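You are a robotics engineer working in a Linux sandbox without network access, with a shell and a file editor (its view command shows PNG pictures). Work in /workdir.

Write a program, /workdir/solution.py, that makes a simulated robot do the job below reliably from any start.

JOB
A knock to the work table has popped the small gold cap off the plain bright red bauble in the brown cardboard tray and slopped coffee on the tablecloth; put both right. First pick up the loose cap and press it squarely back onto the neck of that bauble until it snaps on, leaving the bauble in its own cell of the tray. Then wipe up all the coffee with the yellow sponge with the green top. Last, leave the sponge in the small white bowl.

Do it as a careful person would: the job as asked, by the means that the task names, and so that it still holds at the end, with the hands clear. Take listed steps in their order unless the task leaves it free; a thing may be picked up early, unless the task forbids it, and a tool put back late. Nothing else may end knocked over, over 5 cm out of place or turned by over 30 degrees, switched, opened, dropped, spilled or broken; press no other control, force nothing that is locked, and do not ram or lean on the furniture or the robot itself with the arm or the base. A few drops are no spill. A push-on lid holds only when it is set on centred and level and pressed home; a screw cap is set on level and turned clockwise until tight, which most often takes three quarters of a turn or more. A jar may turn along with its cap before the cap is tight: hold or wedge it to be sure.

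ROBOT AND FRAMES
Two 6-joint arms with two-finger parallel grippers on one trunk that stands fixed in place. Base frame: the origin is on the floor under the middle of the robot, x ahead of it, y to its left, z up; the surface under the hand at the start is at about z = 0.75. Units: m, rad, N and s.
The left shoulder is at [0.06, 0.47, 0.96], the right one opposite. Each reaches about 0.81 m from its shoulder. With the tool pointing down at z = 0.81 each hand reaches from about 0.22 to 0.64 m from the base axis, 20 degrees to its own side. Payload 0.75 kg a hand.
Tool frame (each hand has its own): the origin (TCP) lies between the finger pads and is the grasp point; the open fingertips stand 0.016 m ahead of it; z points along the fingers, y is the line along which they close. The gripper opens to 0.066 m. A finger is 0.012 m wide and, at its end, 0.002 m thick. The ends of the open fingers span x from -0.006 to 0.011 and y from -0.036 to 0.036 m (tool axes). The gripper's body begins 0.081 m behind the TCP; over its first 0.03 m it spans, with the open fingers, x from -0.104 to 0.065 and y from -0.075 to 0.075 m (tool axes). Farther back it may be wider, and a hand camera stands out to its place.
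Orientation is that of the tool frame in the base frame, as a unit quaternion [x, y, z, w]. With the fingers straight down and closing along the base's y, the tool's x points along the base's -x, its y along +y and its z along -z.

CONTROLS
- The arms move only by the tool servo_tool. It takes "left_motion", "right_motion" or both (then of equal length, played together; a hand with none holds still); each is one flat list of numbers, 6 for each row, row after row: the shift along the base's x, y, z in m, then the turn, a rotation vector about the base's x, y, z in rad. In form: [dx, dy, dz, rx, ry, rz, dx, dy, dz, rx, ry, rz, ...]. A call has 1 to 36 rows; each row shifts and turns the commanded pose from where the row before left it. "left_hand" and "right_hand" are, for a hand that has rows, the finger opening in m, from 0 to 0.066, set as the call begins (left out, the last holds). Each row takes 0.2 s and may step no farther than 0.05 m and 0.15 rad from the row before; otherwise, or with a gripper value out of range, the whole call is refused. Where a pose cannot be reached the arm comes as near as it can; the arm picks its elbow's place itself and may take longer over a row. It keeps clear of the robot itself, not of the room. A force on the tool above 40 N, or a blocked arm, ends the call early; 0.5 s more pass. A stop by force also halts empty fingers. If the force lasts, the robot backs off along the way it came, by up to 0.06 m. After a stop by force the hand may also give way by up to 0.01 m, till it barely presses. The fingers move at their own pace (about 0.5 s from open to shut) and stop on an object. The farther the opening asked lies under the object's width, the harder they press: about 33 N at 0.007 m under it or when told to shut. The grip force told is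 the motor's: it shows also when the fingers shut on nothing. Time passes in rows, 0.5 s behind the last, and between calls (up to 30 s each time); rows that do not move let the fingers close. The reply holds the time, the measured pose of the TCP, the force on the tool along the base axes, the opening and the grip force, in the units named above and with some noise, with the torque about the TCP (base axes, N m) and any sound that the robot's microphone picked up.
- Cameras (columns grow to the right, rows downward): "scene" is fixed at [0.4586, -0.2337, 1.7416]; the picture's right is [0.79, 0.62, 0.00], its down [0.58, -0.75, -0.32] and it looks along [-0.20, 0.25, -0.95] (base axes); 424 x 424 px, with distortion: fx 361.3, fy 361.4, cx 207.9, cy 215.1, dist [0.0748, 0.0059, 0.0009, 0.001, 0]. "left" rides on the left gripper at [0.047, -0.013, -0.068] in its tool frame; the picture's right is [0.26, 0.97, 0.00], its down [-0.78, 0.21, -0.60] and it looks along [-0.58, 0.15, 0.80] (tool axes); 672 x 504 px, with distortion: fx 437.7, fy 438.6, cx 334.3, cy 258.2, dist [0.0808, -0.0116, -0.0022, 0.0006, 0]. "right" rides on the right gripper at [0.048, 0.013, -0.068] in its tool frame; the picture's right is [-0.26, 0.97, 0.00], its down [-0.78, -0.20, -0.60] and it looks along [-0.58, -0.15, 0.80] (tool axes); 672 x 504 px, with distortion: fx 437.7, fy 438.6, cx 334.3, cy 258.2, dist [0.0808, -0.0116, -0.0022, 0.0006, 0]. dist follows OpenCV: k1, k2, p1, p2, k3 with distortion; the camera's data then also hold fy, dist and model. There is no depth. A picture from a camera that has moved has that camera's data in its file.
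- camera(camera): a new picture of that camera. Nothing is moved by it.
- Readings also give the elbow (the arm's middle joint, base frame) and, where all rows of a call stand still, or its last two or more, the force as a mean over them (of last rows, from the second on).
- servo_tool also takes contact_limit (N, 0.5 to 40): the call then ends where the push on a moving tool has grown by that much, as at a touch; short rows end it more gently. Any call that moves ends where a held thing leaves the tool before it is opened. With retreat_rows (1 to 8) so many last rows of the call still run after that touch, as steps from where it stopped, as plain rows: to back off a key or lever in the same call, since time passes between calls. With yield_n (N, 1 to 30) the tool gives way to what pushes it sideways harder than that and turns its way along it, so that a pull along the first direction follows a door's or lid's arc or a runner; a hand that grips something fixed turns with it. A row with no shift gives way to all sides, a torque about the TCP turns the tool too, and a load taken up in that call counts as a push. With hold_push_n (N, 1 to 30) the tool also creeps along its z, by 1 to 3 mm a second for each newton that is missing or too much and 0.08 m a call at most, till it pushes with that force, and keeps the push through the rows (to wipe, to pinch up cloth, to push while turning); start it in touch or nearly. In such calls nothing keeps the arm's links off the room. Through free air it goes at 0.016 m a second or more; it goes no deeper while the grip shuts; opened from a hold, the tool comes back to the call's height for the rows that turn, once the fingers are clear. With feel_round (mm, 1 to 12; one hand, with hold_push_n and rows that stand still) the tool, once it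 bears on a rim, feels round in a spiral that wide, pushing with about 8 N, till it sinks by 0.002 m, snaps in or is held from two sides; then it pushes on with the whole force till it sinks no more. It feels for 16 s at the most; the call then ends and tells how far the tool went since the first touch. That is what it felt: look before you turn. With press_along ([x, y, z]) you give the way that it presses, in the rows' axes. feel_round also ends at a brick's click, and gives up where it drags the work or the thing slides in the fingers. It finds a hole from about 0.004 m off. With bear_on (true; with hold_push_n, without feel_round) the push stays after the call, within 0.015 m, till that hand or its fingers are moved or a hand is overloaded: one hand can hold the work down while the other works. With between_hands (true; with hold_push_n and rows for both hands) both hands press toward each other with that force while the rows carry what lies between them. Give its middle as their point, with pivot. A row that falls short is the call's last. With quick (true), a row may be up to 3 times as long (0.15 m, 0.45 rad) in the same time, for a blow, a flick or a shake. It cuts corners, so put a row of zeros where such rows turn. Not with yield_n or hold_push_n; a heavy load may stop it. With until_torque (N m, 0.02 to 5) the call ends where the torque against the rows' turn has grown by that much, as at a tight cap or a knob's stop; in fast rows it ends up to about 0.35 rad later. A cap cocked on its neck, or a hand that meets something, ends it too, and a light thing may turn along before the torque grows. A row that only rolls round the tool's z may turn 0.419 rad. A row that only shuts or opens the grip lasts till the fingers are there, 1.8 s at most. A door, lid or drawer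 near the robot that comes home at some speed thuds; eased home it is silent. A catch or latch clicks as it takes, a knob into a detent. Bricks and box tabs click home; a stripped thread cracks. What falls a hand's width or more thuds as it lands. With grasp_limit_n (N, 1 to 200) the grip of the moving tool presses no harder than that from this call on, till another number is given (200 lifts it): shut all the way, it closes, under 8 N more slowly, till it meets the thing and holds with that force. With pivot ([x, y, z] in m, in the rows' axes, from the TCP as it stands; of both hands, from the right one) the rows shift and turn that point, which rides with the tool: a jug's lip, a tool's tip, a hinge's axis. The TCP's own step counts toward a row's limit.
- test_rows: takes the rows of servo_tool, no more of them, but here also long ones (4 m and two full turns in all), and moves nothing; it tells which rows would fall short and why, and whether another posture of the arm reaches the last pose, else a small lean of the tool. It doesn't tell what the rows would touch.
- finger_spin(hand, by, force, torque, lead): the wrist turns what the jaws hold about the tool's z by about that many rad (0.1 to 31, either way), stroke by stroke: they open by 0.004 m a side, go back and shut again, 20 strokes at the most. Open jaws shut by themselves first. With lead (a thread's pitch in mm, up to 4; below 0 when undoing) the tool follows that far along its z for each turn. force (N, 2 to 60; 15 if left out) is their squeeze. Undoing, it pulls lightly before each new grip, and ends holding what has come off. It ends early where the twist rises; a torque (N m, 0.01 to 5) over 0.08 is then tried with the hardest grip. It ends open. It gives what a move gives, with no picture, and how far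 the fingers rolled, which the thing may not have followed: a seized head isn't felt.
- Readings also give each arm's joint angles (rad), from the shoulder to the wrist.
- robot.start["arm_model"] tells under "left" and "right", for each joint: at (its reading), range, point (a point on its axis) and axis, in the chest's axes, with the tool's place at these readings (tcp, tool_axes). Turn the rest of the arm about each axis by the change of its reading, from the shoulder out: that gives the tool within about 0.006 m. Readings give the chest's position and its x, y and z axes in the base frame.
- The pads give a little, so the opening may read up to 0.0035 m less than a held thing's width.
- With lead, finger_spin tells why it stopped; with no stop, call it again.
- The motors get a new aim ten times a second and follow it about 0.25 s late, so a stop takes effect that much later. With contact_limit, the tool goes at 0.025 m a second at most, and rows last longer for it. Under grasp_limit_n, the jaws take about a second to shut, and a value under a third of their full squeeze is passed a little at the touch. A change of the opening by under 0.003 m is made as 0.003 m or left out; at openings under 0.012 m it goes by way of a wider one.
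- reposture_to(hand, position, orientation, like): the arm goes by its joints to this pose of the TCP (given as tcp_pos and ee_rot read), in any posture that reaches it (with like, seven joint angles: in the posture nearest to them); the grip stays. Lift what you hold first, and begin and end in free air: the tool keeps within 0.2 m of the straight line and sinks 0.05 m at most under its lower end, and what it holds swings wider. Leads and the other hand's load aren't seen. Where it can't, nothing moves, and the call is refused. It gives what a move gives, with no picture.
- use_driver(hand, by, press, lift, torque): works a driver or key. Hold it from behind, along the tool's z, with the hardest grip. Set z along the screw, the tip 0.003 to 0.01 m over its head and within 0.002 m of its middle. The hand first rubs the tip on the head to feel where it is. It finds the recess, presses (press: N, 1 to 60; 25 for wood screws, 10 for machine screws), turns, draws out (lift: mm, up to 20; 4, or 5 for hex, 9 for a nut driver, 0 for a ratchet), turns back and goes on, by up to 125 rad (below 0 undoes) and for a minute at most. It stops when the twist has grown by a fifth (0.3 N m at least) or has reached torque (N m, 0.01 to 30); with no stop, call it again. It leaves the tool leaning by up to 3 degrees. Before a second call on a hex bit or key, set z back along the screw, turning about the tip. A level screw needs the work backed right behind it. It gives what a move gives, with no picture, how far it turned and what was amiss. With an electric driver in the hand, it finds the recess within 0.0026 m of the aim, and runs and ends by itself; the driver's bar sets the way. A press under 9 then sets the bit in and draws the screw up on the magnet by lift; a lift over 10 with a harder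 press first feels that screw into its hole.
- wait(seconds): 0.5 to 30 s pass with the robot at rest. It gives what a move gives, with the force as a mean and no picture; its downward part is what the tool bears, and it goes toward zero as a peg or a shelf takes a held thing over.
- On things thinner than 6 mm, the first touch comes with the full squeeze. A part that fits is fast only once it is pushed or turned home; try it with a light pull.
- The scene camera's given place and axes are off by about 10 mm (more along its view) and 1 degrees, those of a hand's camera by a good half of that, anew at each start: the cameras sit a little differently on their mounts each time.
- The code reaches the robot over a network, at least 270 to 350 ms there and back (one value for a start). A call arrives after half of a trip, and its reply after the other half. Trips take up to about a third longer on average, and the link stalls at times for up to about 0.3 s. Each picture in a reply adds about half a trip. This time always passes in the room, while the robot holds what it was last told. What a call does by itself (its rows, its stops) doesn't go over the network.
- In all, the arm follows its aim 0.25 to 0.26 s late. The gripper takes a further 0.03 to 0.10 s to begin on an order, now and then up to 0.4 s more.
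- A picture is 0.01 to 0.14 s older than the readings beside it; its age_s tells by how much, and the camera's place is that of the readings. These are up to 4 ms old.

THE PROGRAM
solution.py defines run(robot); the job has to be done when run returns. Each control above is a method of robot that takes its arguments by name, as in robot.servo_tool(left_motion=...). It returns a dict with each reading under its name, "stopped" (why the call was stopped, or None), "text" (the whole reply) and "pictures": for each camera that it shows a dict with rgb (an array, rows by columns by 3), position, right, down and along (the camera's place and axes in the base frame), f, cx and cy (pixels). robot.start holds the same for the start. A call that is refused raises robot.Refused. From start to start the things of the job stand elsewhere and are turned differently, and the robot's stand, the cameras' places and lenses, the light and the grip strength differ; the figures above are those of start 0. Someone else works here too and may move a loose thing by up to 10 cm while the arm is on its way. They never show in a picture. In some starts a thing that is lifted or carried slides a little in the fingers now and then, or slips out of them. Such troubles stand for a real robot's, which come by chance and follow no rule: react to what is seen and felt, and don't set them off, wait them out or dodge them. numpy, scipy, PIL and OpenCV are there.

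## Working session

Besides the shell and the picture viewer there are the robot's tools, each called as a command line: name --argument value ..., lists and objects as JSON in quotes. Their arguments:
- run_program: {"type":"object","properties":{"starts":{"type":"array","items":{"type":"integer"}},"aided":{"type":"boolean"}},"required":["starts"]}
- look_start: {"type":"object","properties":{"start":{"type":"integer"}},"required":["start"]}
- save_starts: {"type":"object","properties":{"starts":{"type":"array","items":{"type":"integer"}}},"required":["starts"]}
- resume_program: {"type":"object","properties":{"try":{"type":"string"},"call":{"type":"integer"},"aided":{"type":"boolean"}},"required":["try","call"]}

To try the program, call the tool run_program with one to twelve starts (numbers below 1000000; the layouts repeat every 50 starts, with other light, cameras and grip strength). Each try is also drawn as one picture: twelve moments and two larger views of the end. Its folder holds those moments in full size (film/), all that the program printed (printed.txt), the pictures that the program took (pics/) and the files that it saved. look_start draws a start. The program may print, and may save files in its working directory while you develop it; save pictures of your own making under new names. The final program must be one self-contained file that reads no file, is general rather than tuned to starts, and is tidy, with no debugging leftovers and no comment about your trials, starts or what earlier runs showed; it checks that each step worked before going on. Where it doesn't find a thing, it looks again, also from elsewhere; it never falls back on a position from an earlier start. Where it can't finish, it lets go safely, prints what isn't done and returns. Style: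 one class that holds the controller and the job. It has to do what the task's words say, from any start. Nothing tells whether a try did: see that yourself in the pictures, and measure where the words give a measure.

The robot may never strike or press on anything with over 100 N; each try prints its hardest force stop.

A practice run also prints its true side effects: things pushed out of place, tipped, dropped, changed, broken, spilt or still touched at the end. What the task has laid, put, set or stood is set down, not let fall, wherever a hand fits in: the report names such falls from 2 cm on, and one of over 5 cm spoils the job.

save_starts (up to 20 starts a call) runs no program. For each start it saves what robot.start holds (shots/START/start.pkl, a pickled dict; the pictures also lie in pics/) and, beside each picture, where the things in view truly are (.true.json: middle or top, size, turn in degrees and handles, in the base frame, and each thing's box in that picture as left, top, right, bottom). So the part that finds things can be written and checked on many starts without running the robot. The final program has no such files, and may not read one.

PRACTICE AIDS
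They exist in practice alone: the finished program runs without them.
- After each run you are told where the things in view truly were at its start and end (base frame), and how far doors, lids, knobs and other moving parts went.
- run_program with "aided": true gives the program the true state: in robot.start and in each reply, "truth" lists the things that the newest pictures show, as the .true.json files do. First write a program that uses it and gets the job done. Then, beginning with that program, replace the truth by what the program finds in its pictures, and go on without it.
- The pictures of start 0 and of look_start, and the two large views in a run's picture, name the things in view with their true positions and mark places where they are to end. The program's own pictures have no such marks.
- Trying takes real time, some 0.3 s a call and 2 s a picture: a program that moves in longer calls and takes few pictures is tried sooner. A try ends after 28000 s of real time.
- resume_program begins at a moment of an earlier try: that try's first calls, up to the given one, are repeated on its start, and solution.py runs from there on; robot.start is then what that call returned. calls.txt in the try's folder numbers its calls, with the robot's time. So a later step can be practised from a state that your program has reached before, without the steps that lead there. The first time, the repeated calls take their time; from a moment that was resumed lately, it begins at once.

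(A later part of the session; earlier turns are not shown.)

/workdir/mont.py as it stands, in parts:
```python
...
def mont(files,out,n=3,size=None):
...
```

run_program --starts '[310,311,312,313,314,315,316,317,318,319,320,321]'

```text
start 310: the program ran to its end; ended at 282 s after 126 calls; force stops 0; side effects: none; picture: runs/058_start310/film.png
truly, at the start (base frame, m): plain bauble middle [0.374, 0.328, 0.786], turned -90.0 degrees; sponge middle [0.285, -0.135, 0.766]; weighing bowl middle [0.439, -0.304, 0.774], turned -30.0 degrees; bauble cap middle [0.374, 0.184, 0.823], turned -90.0 degrees; bauble cap middle [0.446, 0.184, 0.823], turned -90.0 degrees; bauble cap middle [0.374, 0.256, 0.823], turned -90.0 degrees; bauble cap middle [0.374, 0.112, 0.823], turned -90.0 degrees; bauble cap middle [0.446, 0.256, 0.823], turned -90.0 degrees; plain bauble middle [0.374, 0.184, 0.786], turned -90.0 degrees; plain bauble middle [0.446, 0.184, 0.786], turned -90.0 degrees; plain bauble middle [0.374, 0.256, 0.786], turned -90.0 degrees; plain bauble middle [0.374, 0.112, 0.786], turned -90.0 degrees; plain bauble middle [0.446, 0.256, 0.786], turned -90.0 degrees; bauble cap middle [0.446, 0.328, 0.823], turned -90.0 degrees; bauble tray middle [0.41, 0.22, 0.764], turned -90.0 degrees; plain bauble middle [0.446, 0.328, 0.786], turned -90.0 degrees
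truly, at the end (base frame, m): plain bauble middle [0.374, 0.328, 0.786], turned -90.0 degrees; sponge middle [0.451, -0.302, 0.8]; weighing bowl middle [0.44, -0.31, 0.774], turned -21.0 degrees; bauble cap middle [0.373, 0.327, 0.823], turned -90.0 degrees; bauble cap middle [0.446, 0.328, 0.823], turned -90.0 degrees; bauble cap middle [0.374, 0.256, 0.823], turned -90.0 degrees; plain bauble middle [0.446, 0.328, 0.786], turned -90.0 degrees; plain bauble middle [0.374, 0.256, 0.786], turned -90.0 degrees; bauble cap middle [0.446, 0.256, 0.823], turned -90.0 degrees; cash box key middle [0.52, -0.673, 0.79], turned to 0.0 degrees (shut 0.0, open 90.0); plain bauble middle [0.446, 0.256, 0.786], turned -90.0 degrees; bauble cap middle [0.374, 0.184, 0.823], turned -90.0 degrees; white print blank middle [0.545, 0.51, 0.751], turned -90.0 degrees; gift card middle [0.545, -0.46, 0.75], turned -90.0 degrees; rubber stamp middle [0.54, -0.34, 0.789], turned -90.0 degrees; plain bauble middle [0.374, 0.184, 0.786], turned -90.0 degrees
truly, parts that move: kitchen scale tare button slides from 0 (shut) to 2 (open) mm: -0 at the start, -0 to -0 on the way, -0 at the end; turntable switch slides from 0 (shut) to 14 (open) mm: 0 at the start, 0 to 0 on the way, 0 at the end; turntable plate turns from 0 (shut) to 360 (open) degrees: 0 at the start, 0 to 0 on the way, 0 at the end; cash box lid turns from 0 (shut) to 105 (open) degrees: -0 at the start, -0 to -0 on the way, -0 at the end; cash box key turns from 0 (shut) to 90 (open) degrees: 0 at the start, 0 to 0 on the way, 0 at the end
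Done: cap on, coffee wiped up, sponge in the bowl.

start 311: the program ran to its end; ended at 292 s after 132 calls; force stops 0; side effects: none; picture: runs/058_start311/film.png
truly, at the start (base frame, m): plain bauble middle [0.374, 0.228, 0.786], turned -90.0 degrees; sponge middle [0.299, -0.252, 0.766]; weighing bowl middle [0.442, -0.356, 0.774], turned -81.0 degrees; bauble cap middle [0.374, 0.156, 0.823], turned -90.0 degrees; bauble cap middle [0.446, 0.156, 0.823], turned -90.0 degrees; bauble cap middle [0.374, 0.084, 0.823], turned -90.0 degrees; bauble cap middle [0.446, 0.084, 0.823], turned -90.0 degrees; bauble cap middle [0.446, 0.228, 0.823], turned -90.0 degrees; plain bauble middle [0.374, 0.156, 0.786], turned -90.0 degrees; plain bauble middle [0.446, 0.156, 0.786], turned -90.0 degrees; plain bauble middle [0.374, 0.084, 0.786], turned -90.0 degrees; bauble cap middle [0.374, 0.012, 0.823], turned -90.0 degrees; plain bauble middle [0.446, 0.084, 0.786], turned -90.0 degrees; plain bauble middle [0.446, 0.228, 0.786], turned -90.0 degrees; bauble tray middle [0.41, 0.12, 0.764], turned -90.0 degrees; plain bauble middle [0.374, 0.012, 0.786], turned -90.0 degrees
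truly, at the end (base frame, m): plain bauble middle [0.374, 0.228, 0.786], turned -90.0 degrees; sponge middle [0.425, -0.289, 0.8]; weighing bowl middle [0.413, -0.294, 0.774], turned -83.0 degrees; bauble cap middle [0.374, 0.229, 0.823], turned -90.0 degrees; heat press switch middle [0.534, 0.527, 0.771], slid to 0.0 (shut 0.0, open 0.014); rubber stamp middle [0.54, -0.44, 0.789], turned -90.0 degrees; bauble cap middle [0.446, 0.228, 0.823], turned -90.0 degrees; gift card middle [0.545, -0.56, 0.75], turned -90.0 degrees; plain bauble middle [0.446, 0.228, 0.786], turned -90.0 degrees; white print blank middle [0.545, 0.41, 0.751], turned -90.0 degrees; bauble cap middle [0.374, 0.156, 0.823], turned -90.0 degrees
truly, parts that move: kitchen scale tare button slides from 0 (shut) to 2 (open) mm: -0 at the start, -0 to -0 on the way, -0 at the end; turntable switch slides from 0 (shut) to 14 (open) mm: 0 at the start, 0 to 0 on the way, 0 at the end; heat press switch slides from 0 (shut) to 14 (open) mm: 0 at the start, 0 to 0 on the way, 0 at the end; turntable plate turns from 0 (shut) to 360 (open) degrees: 0 at the start, 0 to 0 on the way, 0 at the end; cash box key turns from 0 (shut) to 90 (open) degrees: 0 at the start, 0 to 0 on the way, 0 at the end; cash box lid turns from 0 (shut) to 105 (open) degrees: -0 at the start, -0 to -0 on the way, -0 at the end
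Done: cap on, coffee wiped up, sponge in the bowl.

start 312: the program ran to its end; ended at 255 s after 111 calls; force stops 0; side effects: none; picture: runs/058_start312/film.png
truly, at the start (base frame, m): plain bauble middle [0.374, 0.328, 0.786], turned -90.0 degrees; sponge middle [0.274, -0.134, 0.766]; weighing bowl middle [0.448, -0.259, 0.774], turned -6.0 degrees; bauble cap middle [0.374, 0.184, 0.823], turned -90.0 degrees; bauble cap middle [0.374, 0.112, 0.823], turned -90.0 degrees; bauble cap middle [0.374, 0.256, 0.823], turned -90.0 degrees; bauble cap middle [0.446, 0.184, 0.823], turned -90.0 degrees; plain bauble middle [0.374, 0.112, 0.786], turned -90.0 degrees; bauble cap middle [0.29, 0.07, 0.759], turned -90.0 degrees; plain bauble middle [0.374, 0.184, 0.786], turned -90.0 degrees; bauble cap middle [0.446, 0.256, 0.823], turned -90.0 degrees; kitchen scale tare button middle [0.539, -0.105, 0.769], slid to -0.0 (shut 0.0, open 0.002); plain bauble middle [0.374, 0.256, 0.786], turned -90.0 degrees; plain bauble middle [0.446, 0.184, 0.786], turned -90.0 degrees; bauble cap middle [0.446, 0.328, 0.823], turned -90.0 degrees; plain bauble middle [0.446, 0.256, 0.786], turned -90.0 degrees
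truly, at the end (base frame, m): plain bauble middle [0.374, 0.328, 0.786], turned -90.0 degrees; sponge middle [0.46, -0.255, 0.801]; weighing bowl middle [0.448, -0.259, 0.774], turned -6.0 degrees; bauble cap middle [0.373, 0.328, 0.823], turned -91.0 degrees; bauble cap middle [0.446, 0.328, 0.823], turned -90.0 degrees; bauble cap middle [0.374, 0.256, 0.823], turned -90.0 degrees; plain bauble middle [0.446, 0.328, 0.786], turned -90.0 degrees; plain bauble middle [0.374, 0.256, 0.786], turned -90.0 degrees; bauble cap middle [0.446, 0.256, 0.823], turned -90.0 degrees; plain bauble middle [0.446, 0.256, 0.786], turned -90.0 degrees; bauble cap middle [0.374, 0.184, 0.823], turned -90.0 degrees; cash box key middle [0.52, -0.673, 0.79], turned to 0.0 degrees (shut 0.0, open 90.0); white print blank middle [0.545, 0.51, 0.751], turned -90.0 degrees; engraver switch middle [0.634, 0.337, 0.95], slid to 0.0 (shut 0.0, open 0.014); gift card middle [0.545, -0.46, 0.75], turned -90.0 degrees; plain bauble middle [0.374, 0.184, 0.786], turned -90.0 degrees
truly, parts that move: kitchen scale tare button slides from 0 (shut) to 2 (open) mm: -0 at the start, -0 to -0 on the way, -0 at the end; engraver switch slides from 0 (shut) to 14 (open) mm: 0 at the start, 0 to 0 on the way, 0 at the end; turntable switch slides from 0 (shut) to 14 (open) mm: 0 at the start, 0 to 0 on the way, 0 at the end; turntable plate turns from 0 (shut) to 360 (open) degrees: 0 at the start, 0 to 0 on the way, 0 at the end; cash box lid turns from 0 (shut) to 105 (open) degrees: -0 at the start, -0 to -0 on the way, -0 at the end; cash box key turns from 0 (shut) to 90 (open) degrees: 0 at the start, 0 to 0 on the way, 0 at the end
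Done: cap on, coffee wiped up, sponge in the bowl.

start 313: the program ran to its end; ended at 320 s after 151 calls; force stops 0; side effects: plain bauble was pushed out of place; picture: runs/058_start313/film.png
truly, at the start (base frame, m): plain bauble middle [0.374, 0.228, 0.786], turned -90.0 degrees; sponge middle [0.293, -0.303, 0.766]; weighing bowl middle [0.468, -0.308, 0.774], turned 179.0 degrees; bauble cap middle [0.374, 0.084, 0.823], turned -90.0 degrees; bauble cap middle [0.374, 0.012, 0.823], turned -90.0 degrees; bauble cap middle [0.374, 0.156, 0.823], turned -90.0 degrees; bauble cap middle [0.446, 0.084, 0.823], turned -90.0 degrees; plain bauble middle [0.374, 0.084, 0.786], turned -90.0 degrees; plain bauble middle [0.374, 0.012, 0.786], turned -90.0 degrees; bauble cap middle [0.446, 0.156, 0.823], turned -90.0 degrees; plain bauble middle [0.374, 0.156, 0.786], turned -90.0 degrees; plain bauble middle [0.446, 0.084, 0.786], turned -90.0 degrees; plain bauble middle [0.446, 0.156, 0.786], turned -90.0 degrees; bauble tray middle [0.41, 0.12, 0.764], turned -90.0 degrees; bauble cap middle [0.29, -0.03, 0.759], turned -90.0 degrees; bauble cap middle [0.446, 0.228, 0.823], turned -90.0 degrees
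truly, at the end (base frame, m): plain bauble middle [0.379, 0.226, 0.786], turned -157.0 degrees; sponge middle [0.48, -0.302, 0.8]; weighing bowl middle [0.468, -0.308, 0.774], turned 179.0 degrees; bauble cap middle [0.38, 0.227, 0.823], turned -173.0 degrees; rubber stamp middle [0.54, -0.44, 0.789], turned -90.0 degrees; bauble cap middle [0.446, 0.228, 0.823], turned -90.0 degrees; gift card middle [0.545, -0.56, 0.75], turned -90.0 degrees; plain bauble middle [0.446, 0.228, 0.786], turned -90.0 degrees; white print blank middle [0.545, 0.41, 0.751], turned -90.0 degrees; bauble cap middle [0.374, 0.156, 0.823], turned -90.0 degrees
truly, parts that move: kitchen scale tare button slides from 0 (shut) to 2 (open) mm: -0 at the start, -0 to -0 on the way, -0 at the end; turntable switch slides from 0 (shut) to 14 (open) mm: 0 at the start, 0 to 0 on the way, 0 at the end; turntable plate turns from 0 (shut) to 360 (open) degrees: 0 at the start, 0 to 0 on the way, 0 at the end; cash box lid turns from 0 (shut) to 105 (open) degrees: -0 at the start, -0 to -0 on the way, -0 at the end; cash box key turns from 0 (shut) to 90 (open) degrees: 0 at the start, 0 to 0 on the way, 0 at the end
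Done: cap on, coffee wiped up, sponge in the bowl.

start 314: the program ran to its end; ended at 359 s after 174 calls; force stops 0; side effects: none; picture: runs/058_start314/film.png
truly, at the start (base frame, m): plain bauble middle [0.424, 0.278, 0.786], turned -90.0 degrees; sponge middle [0.356, -0.217, 0.766]; weighing bowl middle [0.499, -0.301, 0.774], turned -167.0 degrees; bauble cap middle [0.424, 0.206, 0.823], turned -90.0 degrees; bauble cap middle [0.424, 0.134, 0.823], turned -90.0 degrees; bauble cap middle [0.496, 0.206, 0.823], turned -90.0 degrees; plain bauble middle [0.424, 0.206, 0.786], turned -90.0 degrees; bauble cap middle [0.496, 0.134, 0.823], turned -90.0 degrees; bauble cap middle [0.424, 0.062, 0.823], turned -90.0 degrees; plain bauble middle [0.424, 0.134, 0.786], turned -90.0 degrees; bauble cap middle [0.496, 0.278, 0.823], turned -90.0 degrees; plain bauble middle [0.496, 0.206, 0.786], turned -90.0 degrees; plain bauble middle [0.496, 0.134, 0.786], turned -90.0 degrees; plain bauble middle [0.424, 0.062, 0.786], turned -90.0 degrees; bauble tray middle [0.46, 0.17, 0.764], turned -90.0 degrees; plain bauble middle [0.496, 0.278, 0.786], turned -90.0 degrees
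truly, at the end (base frame, m): plain bauble middle [0.422, 0.279, 0.786], turned -90.0 degrees; sponge middle [0.502, -0.264, 0.8]; weighing bowl middle [0.491, -0.272, 0.774], turned -168.0 degrees; bauble cap middle [0.42, 0.281, 0.823], turned -66.0 degrees; bauble cap middle [0.496, 0.278, 0.823], turned -90.0 degrees; bauble cap middle [0.424, 0.206, 0.823], turned -90.0 degrees; plain bauble middle [0.496, 0.278, 0.786], turned -90.0 degrees; plain bauble middle [0.424, 0.206, 0.786], turned -90.0 degrees; rubber stamp middle [0.59, -0.39, 0.789], turned -90.0 degrees; bauble cap middle [0.496, 0.206, 0.823], turned -90.0 degrees
truly, parts that move: kitchen scale tare button slides from 0 (shut) to 2 (open) mm: -0 at the start, -0 to -0 on the way, -0 at the end; turntable switch slides from 0 (shut) to 14 (open) mm: 0 at the start, 0 to 0 on the way, 0 at the end; turntable plate turns from 0 (shut) to 360 (open) degrees: 0 at the start, 0 to 0 on the way, 0 at the end; cash box lid turns from 0 (shut) to 105 (open) degrees: -0 at the start, -0 to -0 on the way, -0 at the end; cash box key turns from 0 (shut) to 90 (open) degrees: 0 at the start, 0 to 0 on the way, 0 at the end
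Done: cap on, coffee wiped up, sponge in the bowl.

start 315: the program ran to its end; ended at 368 s after 190 calls; force stops 0; side effects: sponge was laid on the spill, not wiped over it; picture: runs/058_start315/film.png
truly, at the start (base frame, m): plain bauble middle [0.374, 0.278, 0.786], turned -90.0 degrees; sponge middle [0.276, -0.133, 0.766]; weighing bowl middle [0.433, -0.282, 0.774], turned 90.0 degrees; bauble cap middle [0.374, 0.206, 0.823], turned -90.0 degrees; bauble cap middle [0.374, 0.134, 0.823], turned -90.0 degrees; bauble cap middle [0.446, 0.206, 0.823], turned -90.0 degrees; bauble cap middle [0.446, 0.134, 0.823], turned -90.0 degrees; bauble cap middle [0.446, 0.278, 0.823], turned -90.0 degrees; plain bauble middle [0.374, 0.206, 0.786], turned -90.0 degrees; plain bauble middle [0.374, 0.134, 0.786], turned -90.0 degrees; bauble cap middle [0.374, 0.062, 0.823], turned -90.0 degrees; plain bauble middle [0.446, 0.206, 0.786], turned -90.0 degrees; plain bauble middle [0.446, 0.134, 0.786], turned -90.0 degrees; plain bauble middle [0.446, 0.278, 0.786], turned -90.0 degrees; bauble tray middle [0.41, 0.17, 0.764], turned -90.0 degrees; plain bauble middle [0.374, 0.062, 0.786], turned -90.0 degrees
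truly, at the end (base frame, m): plain bauble middle [0.37, 0.281, 0.786], turned -90.0 degrees; sponge middle [0.26, -0.16, 0.766]; weighing bowl middle [0.433, -0.282, 0.774], turned 90.0 degrees; bauble cap middle [0.365, 0.285, 0.823], turned -22.0 degrees; bauble cap middle [0.446, 0.277, 0.823], turned -90.0 degrees; bauble cap middle [0.374, 0.205, 0.823], turned -90.0 degrees; plain bauble middle [0.446, 0.277, 0.786], turned -90.0 degrees; rubber stamp middle [0.54, -0.39, 0.789], turned -90.0 degrees; plain bauble middle [0.374, 0.205, 0.786], turned -90.0 degrees; white print blank middle [0.545, 0.46, 0.751], turned -90.0 degrees; gift card middle [0.545, -0.51, 0.75], turned -90.0 degrees; bauble cap middle [0.446, 0.205, 0.823], turned -90.0 degrees; cash box key middle [0.52, -0.723, 0.79], turned to 0.0 degrees (shut 0.0, open 90.0); plain bauble middle [0.446, 0.205, 0.786], turned -90.0 degrees; engraver switch middle [0.634, 0.287, 0.95], slid to 0.0 (shut 0.0, open 0.014)
truly, parts that move: kitchen scale tare button slides from 0 (shut) to 2 (open) mm: -0 at the start, -0 to -0 on the way, -0 at the end; turntable switch slides from 0 (shut) to 14 (open) mm: 0 at the start, 0 to 0 on the way, 0 at the end; heat press switch slides from 0 (shut) to 14 (open) mm: 0 at the start, 0 to 0 on the way, 0 at the end; engraver switch slides from 0 (shut) to 14 (open) mm: 0 at the start, 0 to 0 on the way, 0 at the end; cash box key turns from 0 (shut) to 90 (open) degrees: 0 at the start, 0 to 0 on the way, 0 at the end
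Not done: the coffee is not all wiped up (the sponge was not found); the sponge is not in the bowl (the sponge was not found)

start 316: the program ran to its end; ended at 377 s after 177 calls; force stops 0; side effects: none; picture: runs/058_start316/film.png
truly, at the start (base frame, m): plain bauble middle [0.374, 0.278, 0.786], turned -90.0 degrees; sponge middle [0.275, -0.125, 0.766]; weighing bowl middle [0.44, -0.264, 0.774], turned 74.0 degrees; bauble cap middle [0.374, 0.134, 0.823], turned -90.0 degrees; bauble cap middle [0.374, 0.062, 0.823], turned -90.0 degrees; bauble cap middle [0.374, 0.206, 0.823], turned -90.0 degrees; bauble cap middle [0.446, 0.134, 0.823], turned -90.0 degrees; plain bauble middle [0.374, 0.134, 0.786], turned -90.0 degrees; bauble cap middle [0.446, 0.206, 0.823], turned -90.0 degrees; plain bauble middle [0.374, 0.062, 0.786], turned -90.0 degrees; plain bauble middle [0.374, 0.206, 0.786], turned -90.0 degrees; plain bauble middle [0.446, 0.134, 0.786], turned -90.0 degrees; plain bauble middle [0.446, 0.206, 0.786], turned -90.0 degrees; bauble cap middle [0.446, 0.278, 0.823], turned -90.0 degrees; bauble tray middle [0.41, 0.17, 0.764], turned -90.0 degrees; bauble cap middle [0.29, 0.02, 0.759], turned -90.0 degrees
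truly, at the end (base frame, m): plain bauble middle [0.376, 0.277, 0.786], turned -90.0 degrees; sponge middle [0.452, -0.259, 0.8]; weighing bowl middle [0.44, -0.264, 0.774], turned 74.0 degrees; bauble cap middle [0.378, 0.276, 0.823], turned -52.0 degrees; bauble cap middle [0.446, 0.278, 0.823], turned -90.0 degrees; bauble cap middle [0.374, 0.206, 0.823], turned -90.0 degrees; plain bauble middle [0.446, 0.278, 0.786], turned -90.0 degrees; rubber stamp middle [0.54, -0.39, 0.789], turned -90.0 degrees; plain bauble middle [0.374, 0.206, 0.786], turned -90.0 degrees; white print blank middle [0.545, 0.46, 0.751], turned -90.0 degrees; bauble cap middle [0.446, 0.206, 0.823], turned -90.0 degrees; gift card middle [0.545, -0.51, 0.75], turned -90.0 degrees; cash box key middle [0.52, -0.723, 0.79], turned to 0.0 degrees (shut 0.0, open 90.0); plain bauble middle [0.446, 0.206, 0.786], turned -90.0 degrees; engraver switch middle [0.634, 0.287, 0.95], slid to 0.0 (shut 0.0, open 0.014)
truly, parts that move: kitchen scale tare button slides from 0 (shut) to 2 (open) mm: -0 at the start, -0 to -0 on the way, -0 at the end; turntable switch slides from 0 (shut) to 14 (open) mm: 0 at the start, 0 to 0 on the way, 0 at the end; engraver switch slides from 0 (shut) to 14 (open) mm: 0 at the start, 0 to 0 on the way, 0 at the end; turntable plate turns from 0 (shut) to 360 (open) degrees: 0 at the start, 0 to 0 on the way, 0 at the end; cash box lid turns from 0 (shut) to 105 (open) degrees: -0 at the start, -0 to -0 on the way, -0 at the end; cash box key turns from 0 (shut) to 90 (open) degrees: 0 at the start, 0 to 0 on the way, 0 at the end
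Done: cap on, coffee wiped up, sponge in the bowl.

start 317: the program ran to its end; ended at 274 s after 122 calls; force stops 0; side effects: none; picture: runs/058_start317/film.png
truly, at the start (base frame, m): plain bauble middle [0.374, 0.278, 0.786], turned -90.0 degrees; sponge middle [0.305, -0.235, 0.766]; weighing bowl middle [0.46, -0.25, 0.774], turned -90.0 degrees; bauble cap middle [0.374, 0.134, 0.823], turned -90.0 degrees; bauble cap middle [0.446, 0.134, 0.823], turned -90.0 degrees; bauble cap middle [0.374, 0.206, 0.823], turned -90.0 degrees; bauble cap middle [0.446, 0.206, 0.823], turned -90.0 degrees; bauble cap middle [0.374, 0.062, 0.823], turned -90.0 degrees; plain bauble middle [0.374, 0.134, 0.786], turned -90.0 degrees; plain bauble middle [0.446, 0.134, 0.786], turned -90.0 degrees; plain bauble middle [0.374, 0.206, 0.786], turned -90.0 degrees; plain bauble middle [0.446, 0.206, 0.786], turned -90.0 degrees; plain bauble middle [0.374, 0.062, 0.786], turned -90.0 degrees; bauble cap middle [0.446, 0.278, 0.823], turned -90.0 degrees; bauble tray middle [0.41, 0.17, 0.764], turned -90.0 degrees; plain bauble middle [0.446, 0.278, 0.786], turned -90.0 degrees
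truly, at the end (base frame, m): plain bauble middle [0.373, 0.278, 0.786], turned -90.0 degrees; sponge middle [0.47, -0.241, 0.801]; weighing bowl middle [0.46, -0.25, 0.774], turned -90.0 degrees; bauble cap middle [0.371, 0.278, 0.823], turned -90.0 degrees; bauble cap middle [0.446, 0.278, 0.823], turned -90.0 degrees; bauble cap middle [0.374, 0.206, 0.823], turned -90.0 degrees; plain bauble middle [0.446, 0.278, 0.786], turned -90.0 degrees; plain bauble middle [0.374, 0.206, 0.786], turned -90.0 degrees; rubber stamp middle [0.54, -0.39, 0.789], turned -90.0 degrees; bauble cap middle [0.446, 0.206, 0.823], turned -90.0 degrees; white print blank middle [0.545, 0.46, 0.751], turned -90.0 degrees; gift card middle [0.545, -0.51, 0.75], turned -90.0 degrees; cash box key middle [0.52, -0.723, 0.79], turned to 0.0 degrees (shut 0.0, open 90.0); plain bauble middle [0.446, 0.206, 0.786], turned -90.0 degrees; bauble cap middle [0.374, 0.134, 0.823], turned -90.0 degrees
truly, parts that move: kitchen scale tare button slides from 0 (shut) to 2 (open) mm: -0 at the start, -0 to -0 on the way, -0 at the end; turntable switch slides from 0 (shut) to 14 (open) mm: 0 at the start, 0 to 0 on the way, 0 at the end; turntable plate turns from 0 (shut) to 360 (open) degrees: 0 at the start, 0 to 0 on the way, 0 at the end; cash box lid turns from 0 (shut) to 105 (open) degrees: -0 at the start, -0 to -0 on the way, -0 at the end; cash box key turns from 0 (shut) to 90 (open) degrees: 0 at the start, 0 to 0 on the way, 0 at the end
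Done: cap on, coffee wiped up, sponge in the bowl.

start 318: the program ran to its end; ended at 321 s after 151 calls; force stops 0; side effects: none; picture: runs/058_start318/film.png
truly, at the start (base frame, m): plain bauble middle [0.374, 0.278, 0.786], turned -90.0 degrees; sponge middle [0.337, -0.294, 0.766]; weighing bowl middle [0.463, -0.26, 0.774], turned -4.0 degrees; bauble cap middle [0.374, 0.062, 0.823], turned -90.0 degrees; bauble cap middle [0.374, 0.134, 0.823], turned -90.0 degrees; bauble cap middle [0.374, 0.206, 0.823], turned -90.0 degrees; plain bauble middle [0.374, 0.062, 0.786], turned -90.0 degrees; plain bauble middle [0.374, 0.134, 0.786], turned -90.0 degrees; bauble cap middle [0.446, 0.134, 0.823], turned -90.0 degrees; bauble cap middle [0.29, 0.02, 0.759], turned -90.0 degrees; plain bauble middle [0.374, 0.206, 0.786], turned -90.0 degrees; bauble cap middle [0.446, 0.206, 0.823], turned -90.0 degrees; plain bauble middle [0.446, 0.134, 0.786], turned -90.0 degrees; bauble tray middle [0.41, 0.17, 0.764], turned -90.0 degrees; plain bauble middle [0.446, 0.206, 0.786], turned -90.0 degrees; bauble cap middle [0.446, 0.278, 0.823], turned -90.0 degrees
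truly, at the end (base frame, m): plain bauble middle [0.372, 0.28, 0.786], turned -91.0 degrees; sponge middle [0.476, -0.253, 0.8]; weighing bowl middle [0.463, -0.26, 0.774], turned -4.0 degrees; bauble cap middle [0.369, 0.282, 0.823], turned -95.0 degrees; bauble cap middle [0.446, 0.278, 0.823], turned -90.0 degrees; bauble cap middle [0.374, 0.206, 0.823], turned -90.0 degrees; plain bauble middle [0.446, 0.278, 0.786], turned -90.0 degrees; heat press switch middle [0.534, 0.577, 0.771], slid to 0.0 (shut 0.0, open 0.014); rubber stamp middle [0.54, -0.39, 0.789], turned -90.0 degrees; plain bauble middle [0.374, 0.206, 0.786], turned -90.0 degrees; white print blank middle [0.545, 0.46, 0.751], turned -90.0 degrees; gift card middle [0.545, -0.51, 0.75], turned -90.0 degrees; bauble cap middle [0.446, 0.206, 0.823], turned -90.0 degrees; cash box key middle [0.52, -0.723, 0.79], turned to 0.0 degrees (shut 0.0, open 90.0); plain bauble middle [0.446, 0.206, 0.786], turned -90.0 degrees; engraver switch middle [0.634, 0.287, 0.95], slid to 0.0 (shut 0.0, open 0.014)
truly, parts that move: kitchen scale tare button slides from 0 (shut) to 2 (open) mm: -0 at the start, -0 to -0 on the way, -0 at the end; heat press switch slides from 0 (shut) to 14 (open) mm: 0 at the start, 0 to 0 on the way, 0 at the end; engraver switch slides from 0 (shut) to 14 (open) mm: 0 at the start, 0 to 0 on the way, 0 at the end; turntable switch slides from 0 (shut) to 14 (open) mm: 0 at the start, 0 to 0 on the way, 0 at the end; turntable plate turns from 0 (shut) to 360 (open) degrees: 0 at the start, 0 to 0 on the way, 0 at the end; cash box key turns from 0 (shut) to 90 (open) degrees: 0 at the start, 0 to 0 on the way, 0 at the end
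Done: cap on, coffee wiped up, sponge in the bowl.

start 319: the program ran to its end; ended at 495 s after 237 calls; force stops 0; side effects: none; picture: runs/058_start319/film.png
truly, at the start (base frame, m): plain bauble middle [0.324, 0.278, 0.786], turned -90.0 degrees; sponge middle [0.253, -0.242, 0.766]; weighing bowl middle [0.394, -0.295, 0.774], turned 24.0 degrees; bauble cap middle [0.324, 0.062, 0.823], turned -90.0 degrees; bauble cap middle [0.324, 0.134, 0.823], turned -90.0 degrees; kitchen scale tare button middle [0.489, -0.155, 0.769], slid to -0.0 (shut 0.0, open 0.002); bauble cap middle [0.324, 0.206, 0.823], turned -90.0 degrees; bauble cap middle [0.396, 0.134, 0.823], turned -90.0 degrees; plain bauble middle [0.324, 0.062, 0.786], turned -90.0 degrees; plain bauble middle [0.324, 0.134, 0.786], turned -90.0 degrees; bauble cap middle [0.396, 0.206, 0.823], turned -90.0 degrees; plain bauble middle [0.324, 0.206, 0.786], turned -90.0 degrees; transfer sheet middle [0.52, -0.28, 0.751], its own corners [[0.475, -0.235, 0.75], [0.475, -0.325, 0.75], [0.565, -0.325, 0.75], [0.565, -0.235, 0.75]], 100% lying open; plain bauble middle [0.396, 0.134, 0.786], turned -90.0 degrees; bauble cap middle [0.24, 0.02, 0.759], turned -90.0 degrees; rubber stamp middle [0.49, -0.39, 0.789], turned -90.0 degrees
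truly, at the end (base frame, m): plain bauble middle [0.331, 0.282, 0.786], turned -100.0 degrees; sponge middle [0.406, -0.29, 0.8]; weighing bowl middle [0.394, -0.295, 0.774], turned 24.0 degrees; bauble cap middle [0.329, 0.284, 0.823], turned -103.0 degrees; bauble cap middle [0.397, 0.277, 0.823], turned -90.0 degrees; plain bauble middle [0.397, 0.278, 0.786], turned -90.0 degrees; bauble cap middle [0.325, 0.206, 0.823], turned -90.0 degrees; rubber stamp middle [0.49, -0.39, 0.789], turned -90.0 degrees; white print blank middle [0.495, 0.46, 0.751], turned -90.0 degrees; gift card middle [0.495, -0.51, 0.75], turned -90.0 degrees; bauble cap middle [0.397, 0.205, 0.823], turned -90.0 degrees; engraver switch middle [0.584, 0.287, 0.95], slid to 0.0 (shut 0.0, open 0.014); plain bauble middle [0.325, 0.206, 0.786], turned -90.0 degrees; cash box key middle [0.47, -0.723, 0.79], turned to 0.0 degrees (shut 0.0, open 90.0); start key middle [0.63, 0.34, 0.987], slid to -0.0 (shut 0.0, open 0.002); plain bauble middle [0.397, 0.206, 0.786], turned -90.0 degrees
truly, parts that move: kitchen scale tare button slides from 0 (shut) to 2 (open) mm: -0 at the start, -0 to -0 on the way, -0 at the end; engraver switch slides from 0 (shut) to 14 (open) mm: 0 at the start, 0 to 0 on the way, 0 at the end; start key slides from 0 (shut) to 2 (open) mm: -0 at the start, -0 to -0 on the way, -0 at the end; turntable switch slides from 0 (shut) to 14 (open) mm: 0 at the start, 0 to 0 on the way, 0 at the end; turntable plate turns from 0 (shut) to 360 (open) degrees: 0 at the start, 0 to 0 on the way, 0 at the end; cash box key turns from 0 (shut) to 90 (open) degrees: 0 at the start, 0 to 0 on the way, 0 at the end
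Done: cap on, coffee wiped up, sponge in the bowl.

start 320: the program ran to its end; ended at 308 s after 143 calls; force stops 0; side effects: none; picture: runs/058_start320/film.png
truly, at the start (base frame, m): plain bauble middle [0.324, 0.278, 0.786], turned -90.0 degrees; sponge middle [0.277, -0.347, 0.766]; weighing bowl middle [0.41, -0.25, 0.774], turned -90.0 degrees; bauble cap middle [0.324, 0.134, 0.823], turned -90.0 degrees; bauble cap middle [0.324, 0.206, 0.823], turned -90.0 degrees; bauble cap middle [0.396, 0.134, 0.823], turned -90.0 degrees; bauble cap middle [0.324, 0.062, 0.823], turned -90.0 degrees; bauble cap middle [0.396, 0.206, 0.823], turned -90.0 degrees; plain bauble middle [0.324, 0.134, 0.786], turned -90.0 degrees; plain bauble middle [0.324, 0.206, 0.786], turned -90.0 degrees; bauble cap middle [0.396, 0.278, 0.823], turned -90.0 degrees; plain bauble middle [0.396, 0.134, 0.786], turned -90.0 degrees; plain bauble middle [0.324, 0.062, 0.786], turned -90.0 degrees; plain bauble middle [0.396, 0.206, 0.786], turned -90.0 degrees; bauble tray middle [0.36, 0.17, 0.764], turned -90.0 degrees; plain bauble middle [0.396, 0.278, 0.786], turned -90.0 degrees
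truly, at the end (base frame, m): plain bauble middle [0.323, 0.285, 0.786], turned -90.0 degrees; sponge middle [0.415, -0.312, 0.8]; weighing bowl middle [0.401, -0.318, 0.774], turned -89.0 degrees; bauble cap middle [0.396, 0.274, 0.823], turned -91.0 degrees; rubber stamp middle [0.49, -0.39, 0.789], turned -90.0 degrees; plain bauble middle [0.395, 0.282, 0.786], turned -91.0 degrees; gift card middle [0.495, -0.51, 0.75], turned -90.0 degrees; bauble cap middle [0.325, 0.201, 0.822], turned -91.0 degrees; white print blank middle [0.495, 0.46, 0.751], turned -90.0 degrees; plain bauble middle [0.323, 0.21, 0.786], turned -91.0 degrees; bauble cap middle [0.397, 0.202, 0.822], turned -91.0 degrees; engraver switch middle [0.584, 0.287, 0.95], slid to 0.0 (shut 0.0, open 0.014); start key middle [0.63, 0.34, 0.987], slid to -0.0 (shut 0.0, open 0.002); plain bauble middle [0.395, 0.21, 0.786], turned -91.0 degrees; coin middle [0.565, -0.53, 0.751], turned -90.0 degrees; coin middle [0.56, -0.57, 0.751], turned -90.0 degrees
truly, parts that move: kitchen scale tare button slides from 0 (shut) to 2 (open) mm: -0 at the start, -0 to -0 on the way, -0 at the end; engraver switch slides from 0 (shut) to 14 (open) mm: 0 at the start, 0 to 0 on the way, 0 at the end; start key slides from 0 (shut) to 2 (open) mm: -0 at the start, -0 to -0 on the way, -0 at the end; cash box lid turns from 0 (shut) to 105 (open) degrees: -0 at the start, -0 to -0 on the way, -0 at the end; turntable switch slides from 0 (shut) to 14 (open) mm: 0 at the start, 0 to 0 on the way, 0 at the end; heat press switch slides from 0 (shut) to 14 (open) mm: 0 at the start, 0 to 0 on the way, 0 at the end; turntable plate turns from 0 (shut) to 360 (open) degrees: 0 at the start, 0 to 0 on the way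, 0 at the end
Not done: the cap is not on the bauble (the red bauble was not found)

start 321: the program ran to its end; ended at 302 s after 143 calls; force stops 0; side effects: none; picture: runs/058_start321/film.png
truly, at the start (base frame, m): plain bauble middle [0.324, 0.278, 0.786], turned -90.0 degrees; sponge middle [0.253, -0.23, 0.766]; weighing bowl middle [0.395, -0.259, 0.774], turned -15.0 degrees; bauble cap middle [0.324, 0.134, 0.823], turned -90.0 degrees; bauble cap middle [0.324, 0.062, 0.823], turned -90.0 degrees; bauble cap middle [0.324, 0.206, 0.823], turned -90.0 degrees; bauble cap middle [0.396, 0.134, 0.823], turned -90.0 degrees; plain bauble middle [0.324, 0.134, 0.786], turned -90.0 degrees; plain bauble middle [0.324, 0.062, 0.786], turned -90.0 degrees; bauble cap middle [0.396, 0.206, 0.823], turned -90.0 degrees; kitchen scale tare button middle [0.489, -0.155, 0.769], slid to -0.0 (shut 0.0, open 0.002); plain bauble middle [0.324, 0.206, 0.786], turned -90.0 degrees; plain bauble middle [0.396, 0.134, 0.786], turned -90.0 degrees; bauble cap middle [0.24, 0.02, 0.759], turned -90.0 degrees; plain bauble middle [0.396, 0.206, 0.786], turned -90.0 degrees; bauble cap middle [0.396, 0.278, 0.823], turned -90.0 degrees
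truly, at the end (base frame, m): plain bauble middle [0.323, 0.279, 0.786], turned -90.0 degrees; sponge middle [0.408, -0.252, 0.8]; weighing bowl middle [0.395, -0.259, 0.774], turned -15.0 degrees; bauble cap middle [0.323, 0.28, 0.823], turned -90.0 degrees; bauble cap middle [0.396, 0.278, 0.823], turned -90.0 degrees; plain bauble middle [0.396, 0.278, 0.786], turned -90.0 degrees; rubber stamp middle [0.49, -0.39, 0.789], turned -90.0 degrees; bauble cap middle [0.324, 0.206, 0.823], turned -90.0 degrees; white print blank middle [0.495, 0.46, 0.751], turned -90.0 degrees; gift card middle [0.495, -0.51, 0.75], turned -90.0 degrees; bauble cap middle [0.396, 0.206, 0.823], turned -90.0 degrees; engraver switch middle [0.584, 0.287, 0.95], slid to 0.0 (shut 0.0, open 0.014); plain bauble middle [0.324, 0.206, 0.786], turned -90.0 degrees; plain bauble middle [0.396, 0.206, 0.786], turned -90.0 degrees; cash box lid middle [0.549, -0.725, 0.826], turned to -0.0 degrees (shut 0.0, open 105.0); coin middle [0.565, -0.53, 0.751], turned -90.0 degrees
truly, parts that move: kitchen scale tare button slides from 0 (shut) to 2 (open) mm: -0 at the start, -0 to -0 on the way, -0 at the end; engraver switch slides from 0 (shut) to 14 (open) mm: 0 at the start, 0 to 0 on the way, 0 at the end; turntable switch slides from 0 (shut) to 14 (open) mm: 0 at the start, 0 to 0 on the way, 0 at the end; turntable plate turns from 0 (shut) to 360 (open) degrees: 0 at the start, 0 to 0 on the way, 0 at the end; cash box lid turns from 0 (shut) to 105 (open) degrees: -0 at the start, -0 to -0 on the way, -0 at the end
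Done: cap on, coffee wiped up, sponge in the bowl.
```

```bash
cd /workdir
ls runs/058_start320 runs/058_start320/pics | head -70 | tr '\n' ' '; echo; head -5 runs/058_start320/calls.txt; cat mont.py
```

```text
runs/058_start320: calls.txt film film.png pics printed.txt solution.py  runs/058_start320/pics: 000_left.json 000_left.png 000_right.json 000_right.png 000_scene.json 000_scene.png 004_scene.json 004_scene.png 006_scene.json 006_scene.png 009_left.json 009_left.png 011_left.json 011_left.png 014_left.json 014_left.png 021_left.json 021_left.png 034_left.json 034_left.png 036_scene.json 036_scene.png 038_left.json 038_left.png 041_scene.json 041_scene.png 043_left.json 043_left.png 046_left.json 046_left.png 048_left.json 048_left.png 051_left.json 051_left.png 053_left.json 053_left.png 056_left.json 056_left.png 058_left.json 058_left.png 061_left.json 061_left.png 072_scene.json 072_scene.png 074_right.json 074_right.png 077_right.json 077_right.png 079_scene.json 079_scene.png 081_scene.json 081_scene.png 083_right.json 083_right.png 086_right.json 086_right.png 091_right.json 091_right.png 094_right.json 094_right.png 097_right.json 
1 4.7 s servo_tool
2 9.7 s servo_tool
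3 9.9 s camera
4 11.9 s servo_tool
5 12.2 s camera
import sys,cv2,numpy as np,os
def mont(files,out,n=3,size=None):
    ims=[]
    for f in files:
        im=cv2.imread(f) if isinstance(f,str) else f
        if size is None: size=(im.shape[1],im.shape[0])
        k=min(size[0]/im.shape[1],size[1]/im.shape[0]); im=cv2.resize(im,None,fx=k,fy=k,interpolation=cv2.INTER_AREA if k<1 else cv2.INTER_CUBIC)
        c=np.zeros((size[1],size[0],3),np.uint8); c[:im.shape[0],:im.shape[1]]=im[:size[1],:size[0]]
        if isinstance(f,str): cv2.putText(c,os.path.basename(f)[:-4],(5,18),0,0.6,(0,255,255),2)
        ims.append(c)
    while len(ims)%n: ims.append(np.zeros_like(ims[0]))
    cv2.imwrite(out,np.vstack([np.hstack(ims[i:i+n]) for i in range(0,len(ims),n)]))
if __name__=='__main__':
    w,h=map(int,sys.argv[3].split('x'))
    mont(sys.argv[4:],sys.argv[1],int(sys.argv[2]),(w,h))
```

View /workdir/runs/058_start320/film.png

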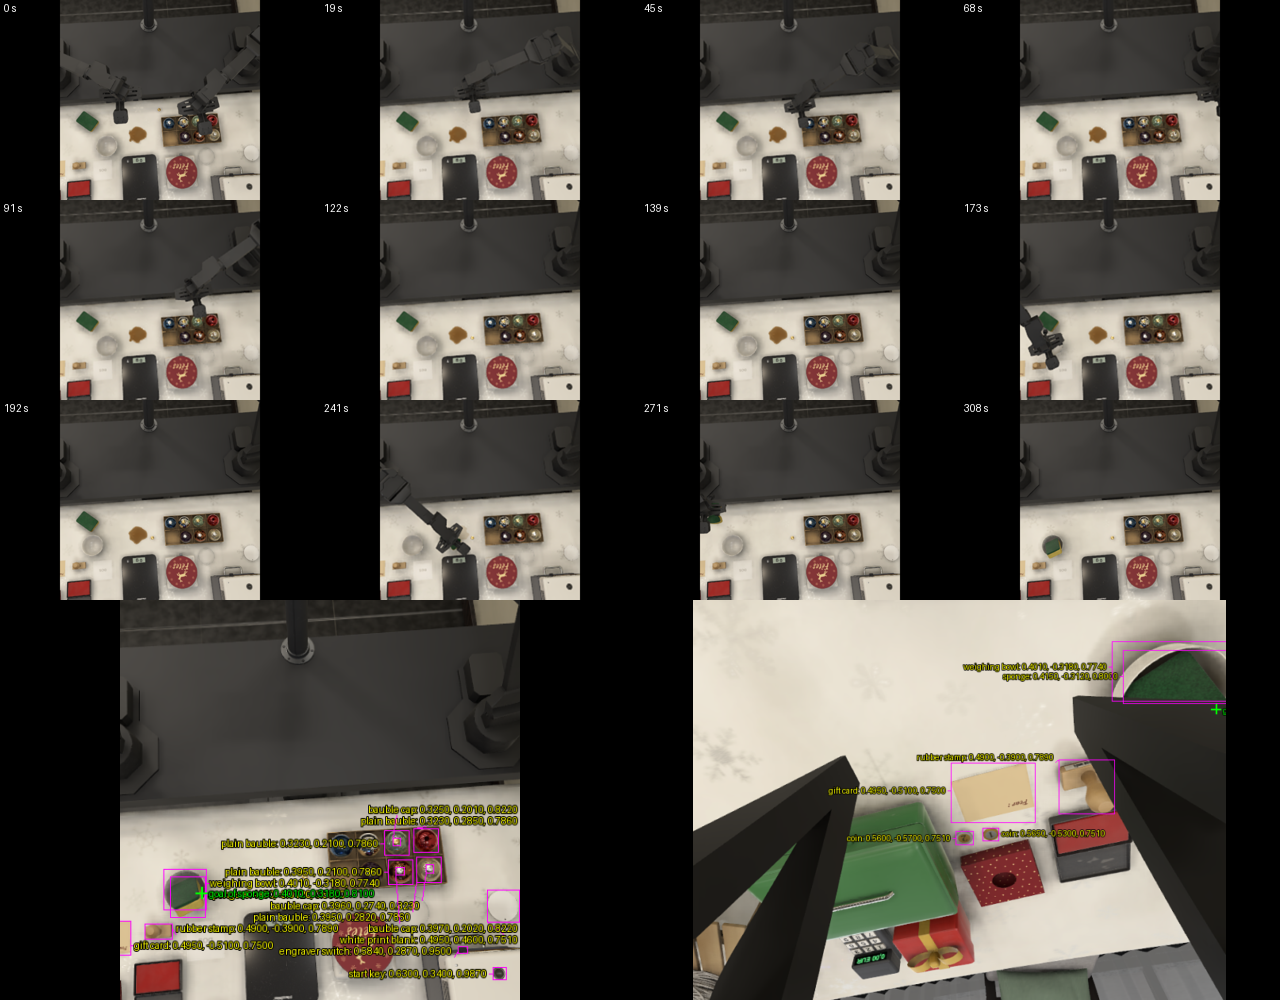

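```bash
cd /workdir && P=runs/058_start320/pics; python mont.py tmp/a.png 4 400x300 $P/006_scene.png $P/009_left.png $P/011_left.png $P/014_left.png $P/021_left.png $P/034_left.png $P/036_scene.png $P/038_left.png $P/043_left.png $P/046_left.png $P/048_left.png $P/051_left.png; sed -n 6,72p runs/058_start320/calls.txt | tr '\n' ';'; python - <<'E'
import json,glob
for f in sorted(glob.glob('/workdir/runs/058_start320/pics/0[0-6]*left.json')):
    j=json.load(open(f)); print(f[-13:],j['position'],j['along'])
E
```

```text
6 18.9 s servo_tool;7 19.2 s camera;8 21.9 s servo_tool;9 22.2 s camera;10 25.7 s servo_tool;11 26.0 s camera;12 28.5 s servo_tool;13 30.5 s servo_tool;14 32.1 s servo_tool;15 34.5 s servo_tool;16 36.4 s servo_tool;17 36.7 s camera;18 38.8 s servo_tool;19 40.8 s servo_tool;20 42.8 s servo_tool;21 44.8 s servo_tool;22 46.8 s servo_tool;23 48.8 s servo_tool;24 51.1 s servo_tool;25 56.3 s servo_tool;26 56.6 s camera;27 60.4 s servo_tool;28 60.6 s camera;29 64.2 s servo_tool;30 64.5 s camera;31 68.2 s servo_tool;32 68.5 s camera;33 72.0 s servo_tool;34 72.3 s camera;35 76.4 s servo_tool;36 76.7 s camera;37 80.2 s servo_tool;38 80.4 s camera;39 83.5 s servo_tool;40 83.8 s camera;41 87.3 s servo_tool;42 87.6 s camera;43 90.7 s servo_tool;44 91.0 s camera;45 94.3 s servo_tool;46 94.6 s camera;47 97.7 s servo_tool;48 98.0 s camera;49 102.7 s servo_tool;50 105.9 s servo_tool;51 107.4 s servo_tool;52 109.0 s servo_tool;53 112.0 s servo_tool;54 113.6 s servo_tool;55 121.6 s servo_tool;56 121.9 s camera;57 127.3 s servo_tool;58 127.5 s camera;59 130.2 s servo_tool;60 130.5 s camera;61 136.2 s servo_tool;62 136.4 s camera;63 138.7 s servo_tool;64 138.9 s camera;65 143.8 s servo_tool;66 144.1 s camera;67 147.2 s servo_tool;68 147.5 s camera;69 151.1 s servo_tool;70 153.0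 s servo_tool;71 155.0 s servo_tool;72 155.3 s camera;000_left.json [0.2739, 0.1368, 1.1235] [0.572, 0.159, -0.8047]
009_left.json [0.151, -0.0283, 0.9711] [0.5874, 0.1763, -0.7899]
011_left.json [0.1691, 0.0016, 0.9798] [0.58, 0.1609, -0.7986]
014_left.json [0.1944, 0.0076, 0.8754] [0.5817, 0.1461, -0.8001]
021_left.json [0.1948, 0.0087, 0.8411] [0.5776, 0.1586, -0.8008]
034_left.json [0.2466, 0.2316, 0.9944] [0.5841, 0.1345, -0.8005]
038_left.json [0.2423, 0.2303, 0.9745] [0.5924, 0.16, -0.7896]
043_left.json [0.2439, 0.2309, 0.9746] [0.5879, 0.1571, -0.7935]
046_left.json [0.2035, 0.4402, 1.0599] [0.596, 0.1378, -0.791]
048_left.json [0.2018, 0.2863, 1.0487] [0.5863, 0.1649, -0.7931]
051_left.json [0.3237, 0.2888, 1.0511] [0.5696, 0.1472, -0.8087]
053_left.json [0.3244, 0.1374, 1.0495] [0.5721, 0.1537, -0.8057]
056_left.json [0.2017, 0.1372, 1.0555] [0.598, 0.1528, -0.7867]
058_left.json [0.2037, -0.0131, 1.049] [0.5811, 0.1576, -0.7984]
061_left.json [0.3215, -0.0105, 1.0483] [0.5784, 0.1511, -0.8016]
```

View /workdir/tmp/a.png

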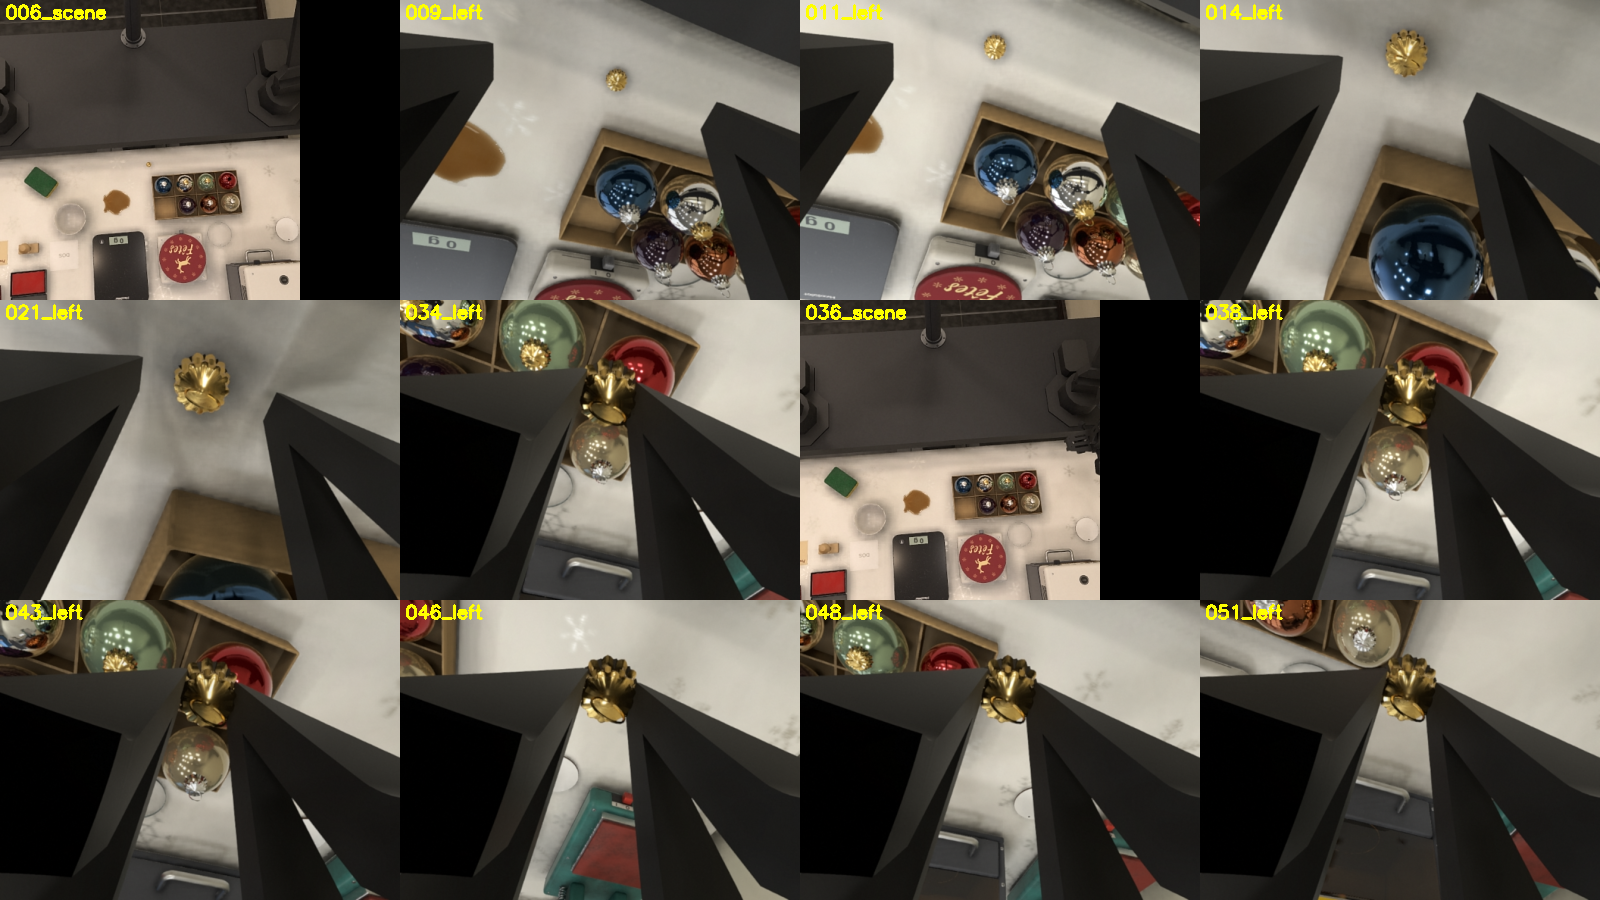

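```bash
cd /workdir && python - <<'E'
import cv2,glob,os
from mont import mont
ims=[]
for f in sorted(glob.glob('runs/058_start320/pics/*scene.png'))[2:]:
    im=cv2.resize(cv2.imread(f)[205:345,70:350],None,fx=1.8,fy=1.8,interpolation=cv2.INTER_CUBIC); cv2.putText(im,os.path.basename(f)[:3],(4,16),0,.6,(0,0,255),2); ims.append(im)
mont(ims,'tmp/a.png',3)
P=sorted(glob.glob('runs/058_start315/pics/*.png')); print([os.path.basename(p)[:-4] for p in P])
E
```

```text
['000_left', '000_right', '000_scene', '004_scene', '006_scene', '009_left', '011_left', '019_left', '025_left', '027_left', '030_left', '032_left', '040_left', '043_left', '063_left', '083_left', '086_left', '109_left', '111_left', '115_scene', '117_right', '120_scene', '122_scene', '124_right', '130_right', '135_right', '137_scene', '138_scene', '140_scene', '142_right', '146_right', '149_right', '158_right', '162_right', '163_right', '165_right', '173_right', '175_right', '179_right', '184_right', '186_right', '189_scene', '190_scene', '192_right', '194_right', '196_right', '198_right', '201_right', '203_right', '205_right', '208_scene', '209_scene', '211_right', '213_right', '215_right', '217_right', '220_right', '222_right', '224_right']
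```

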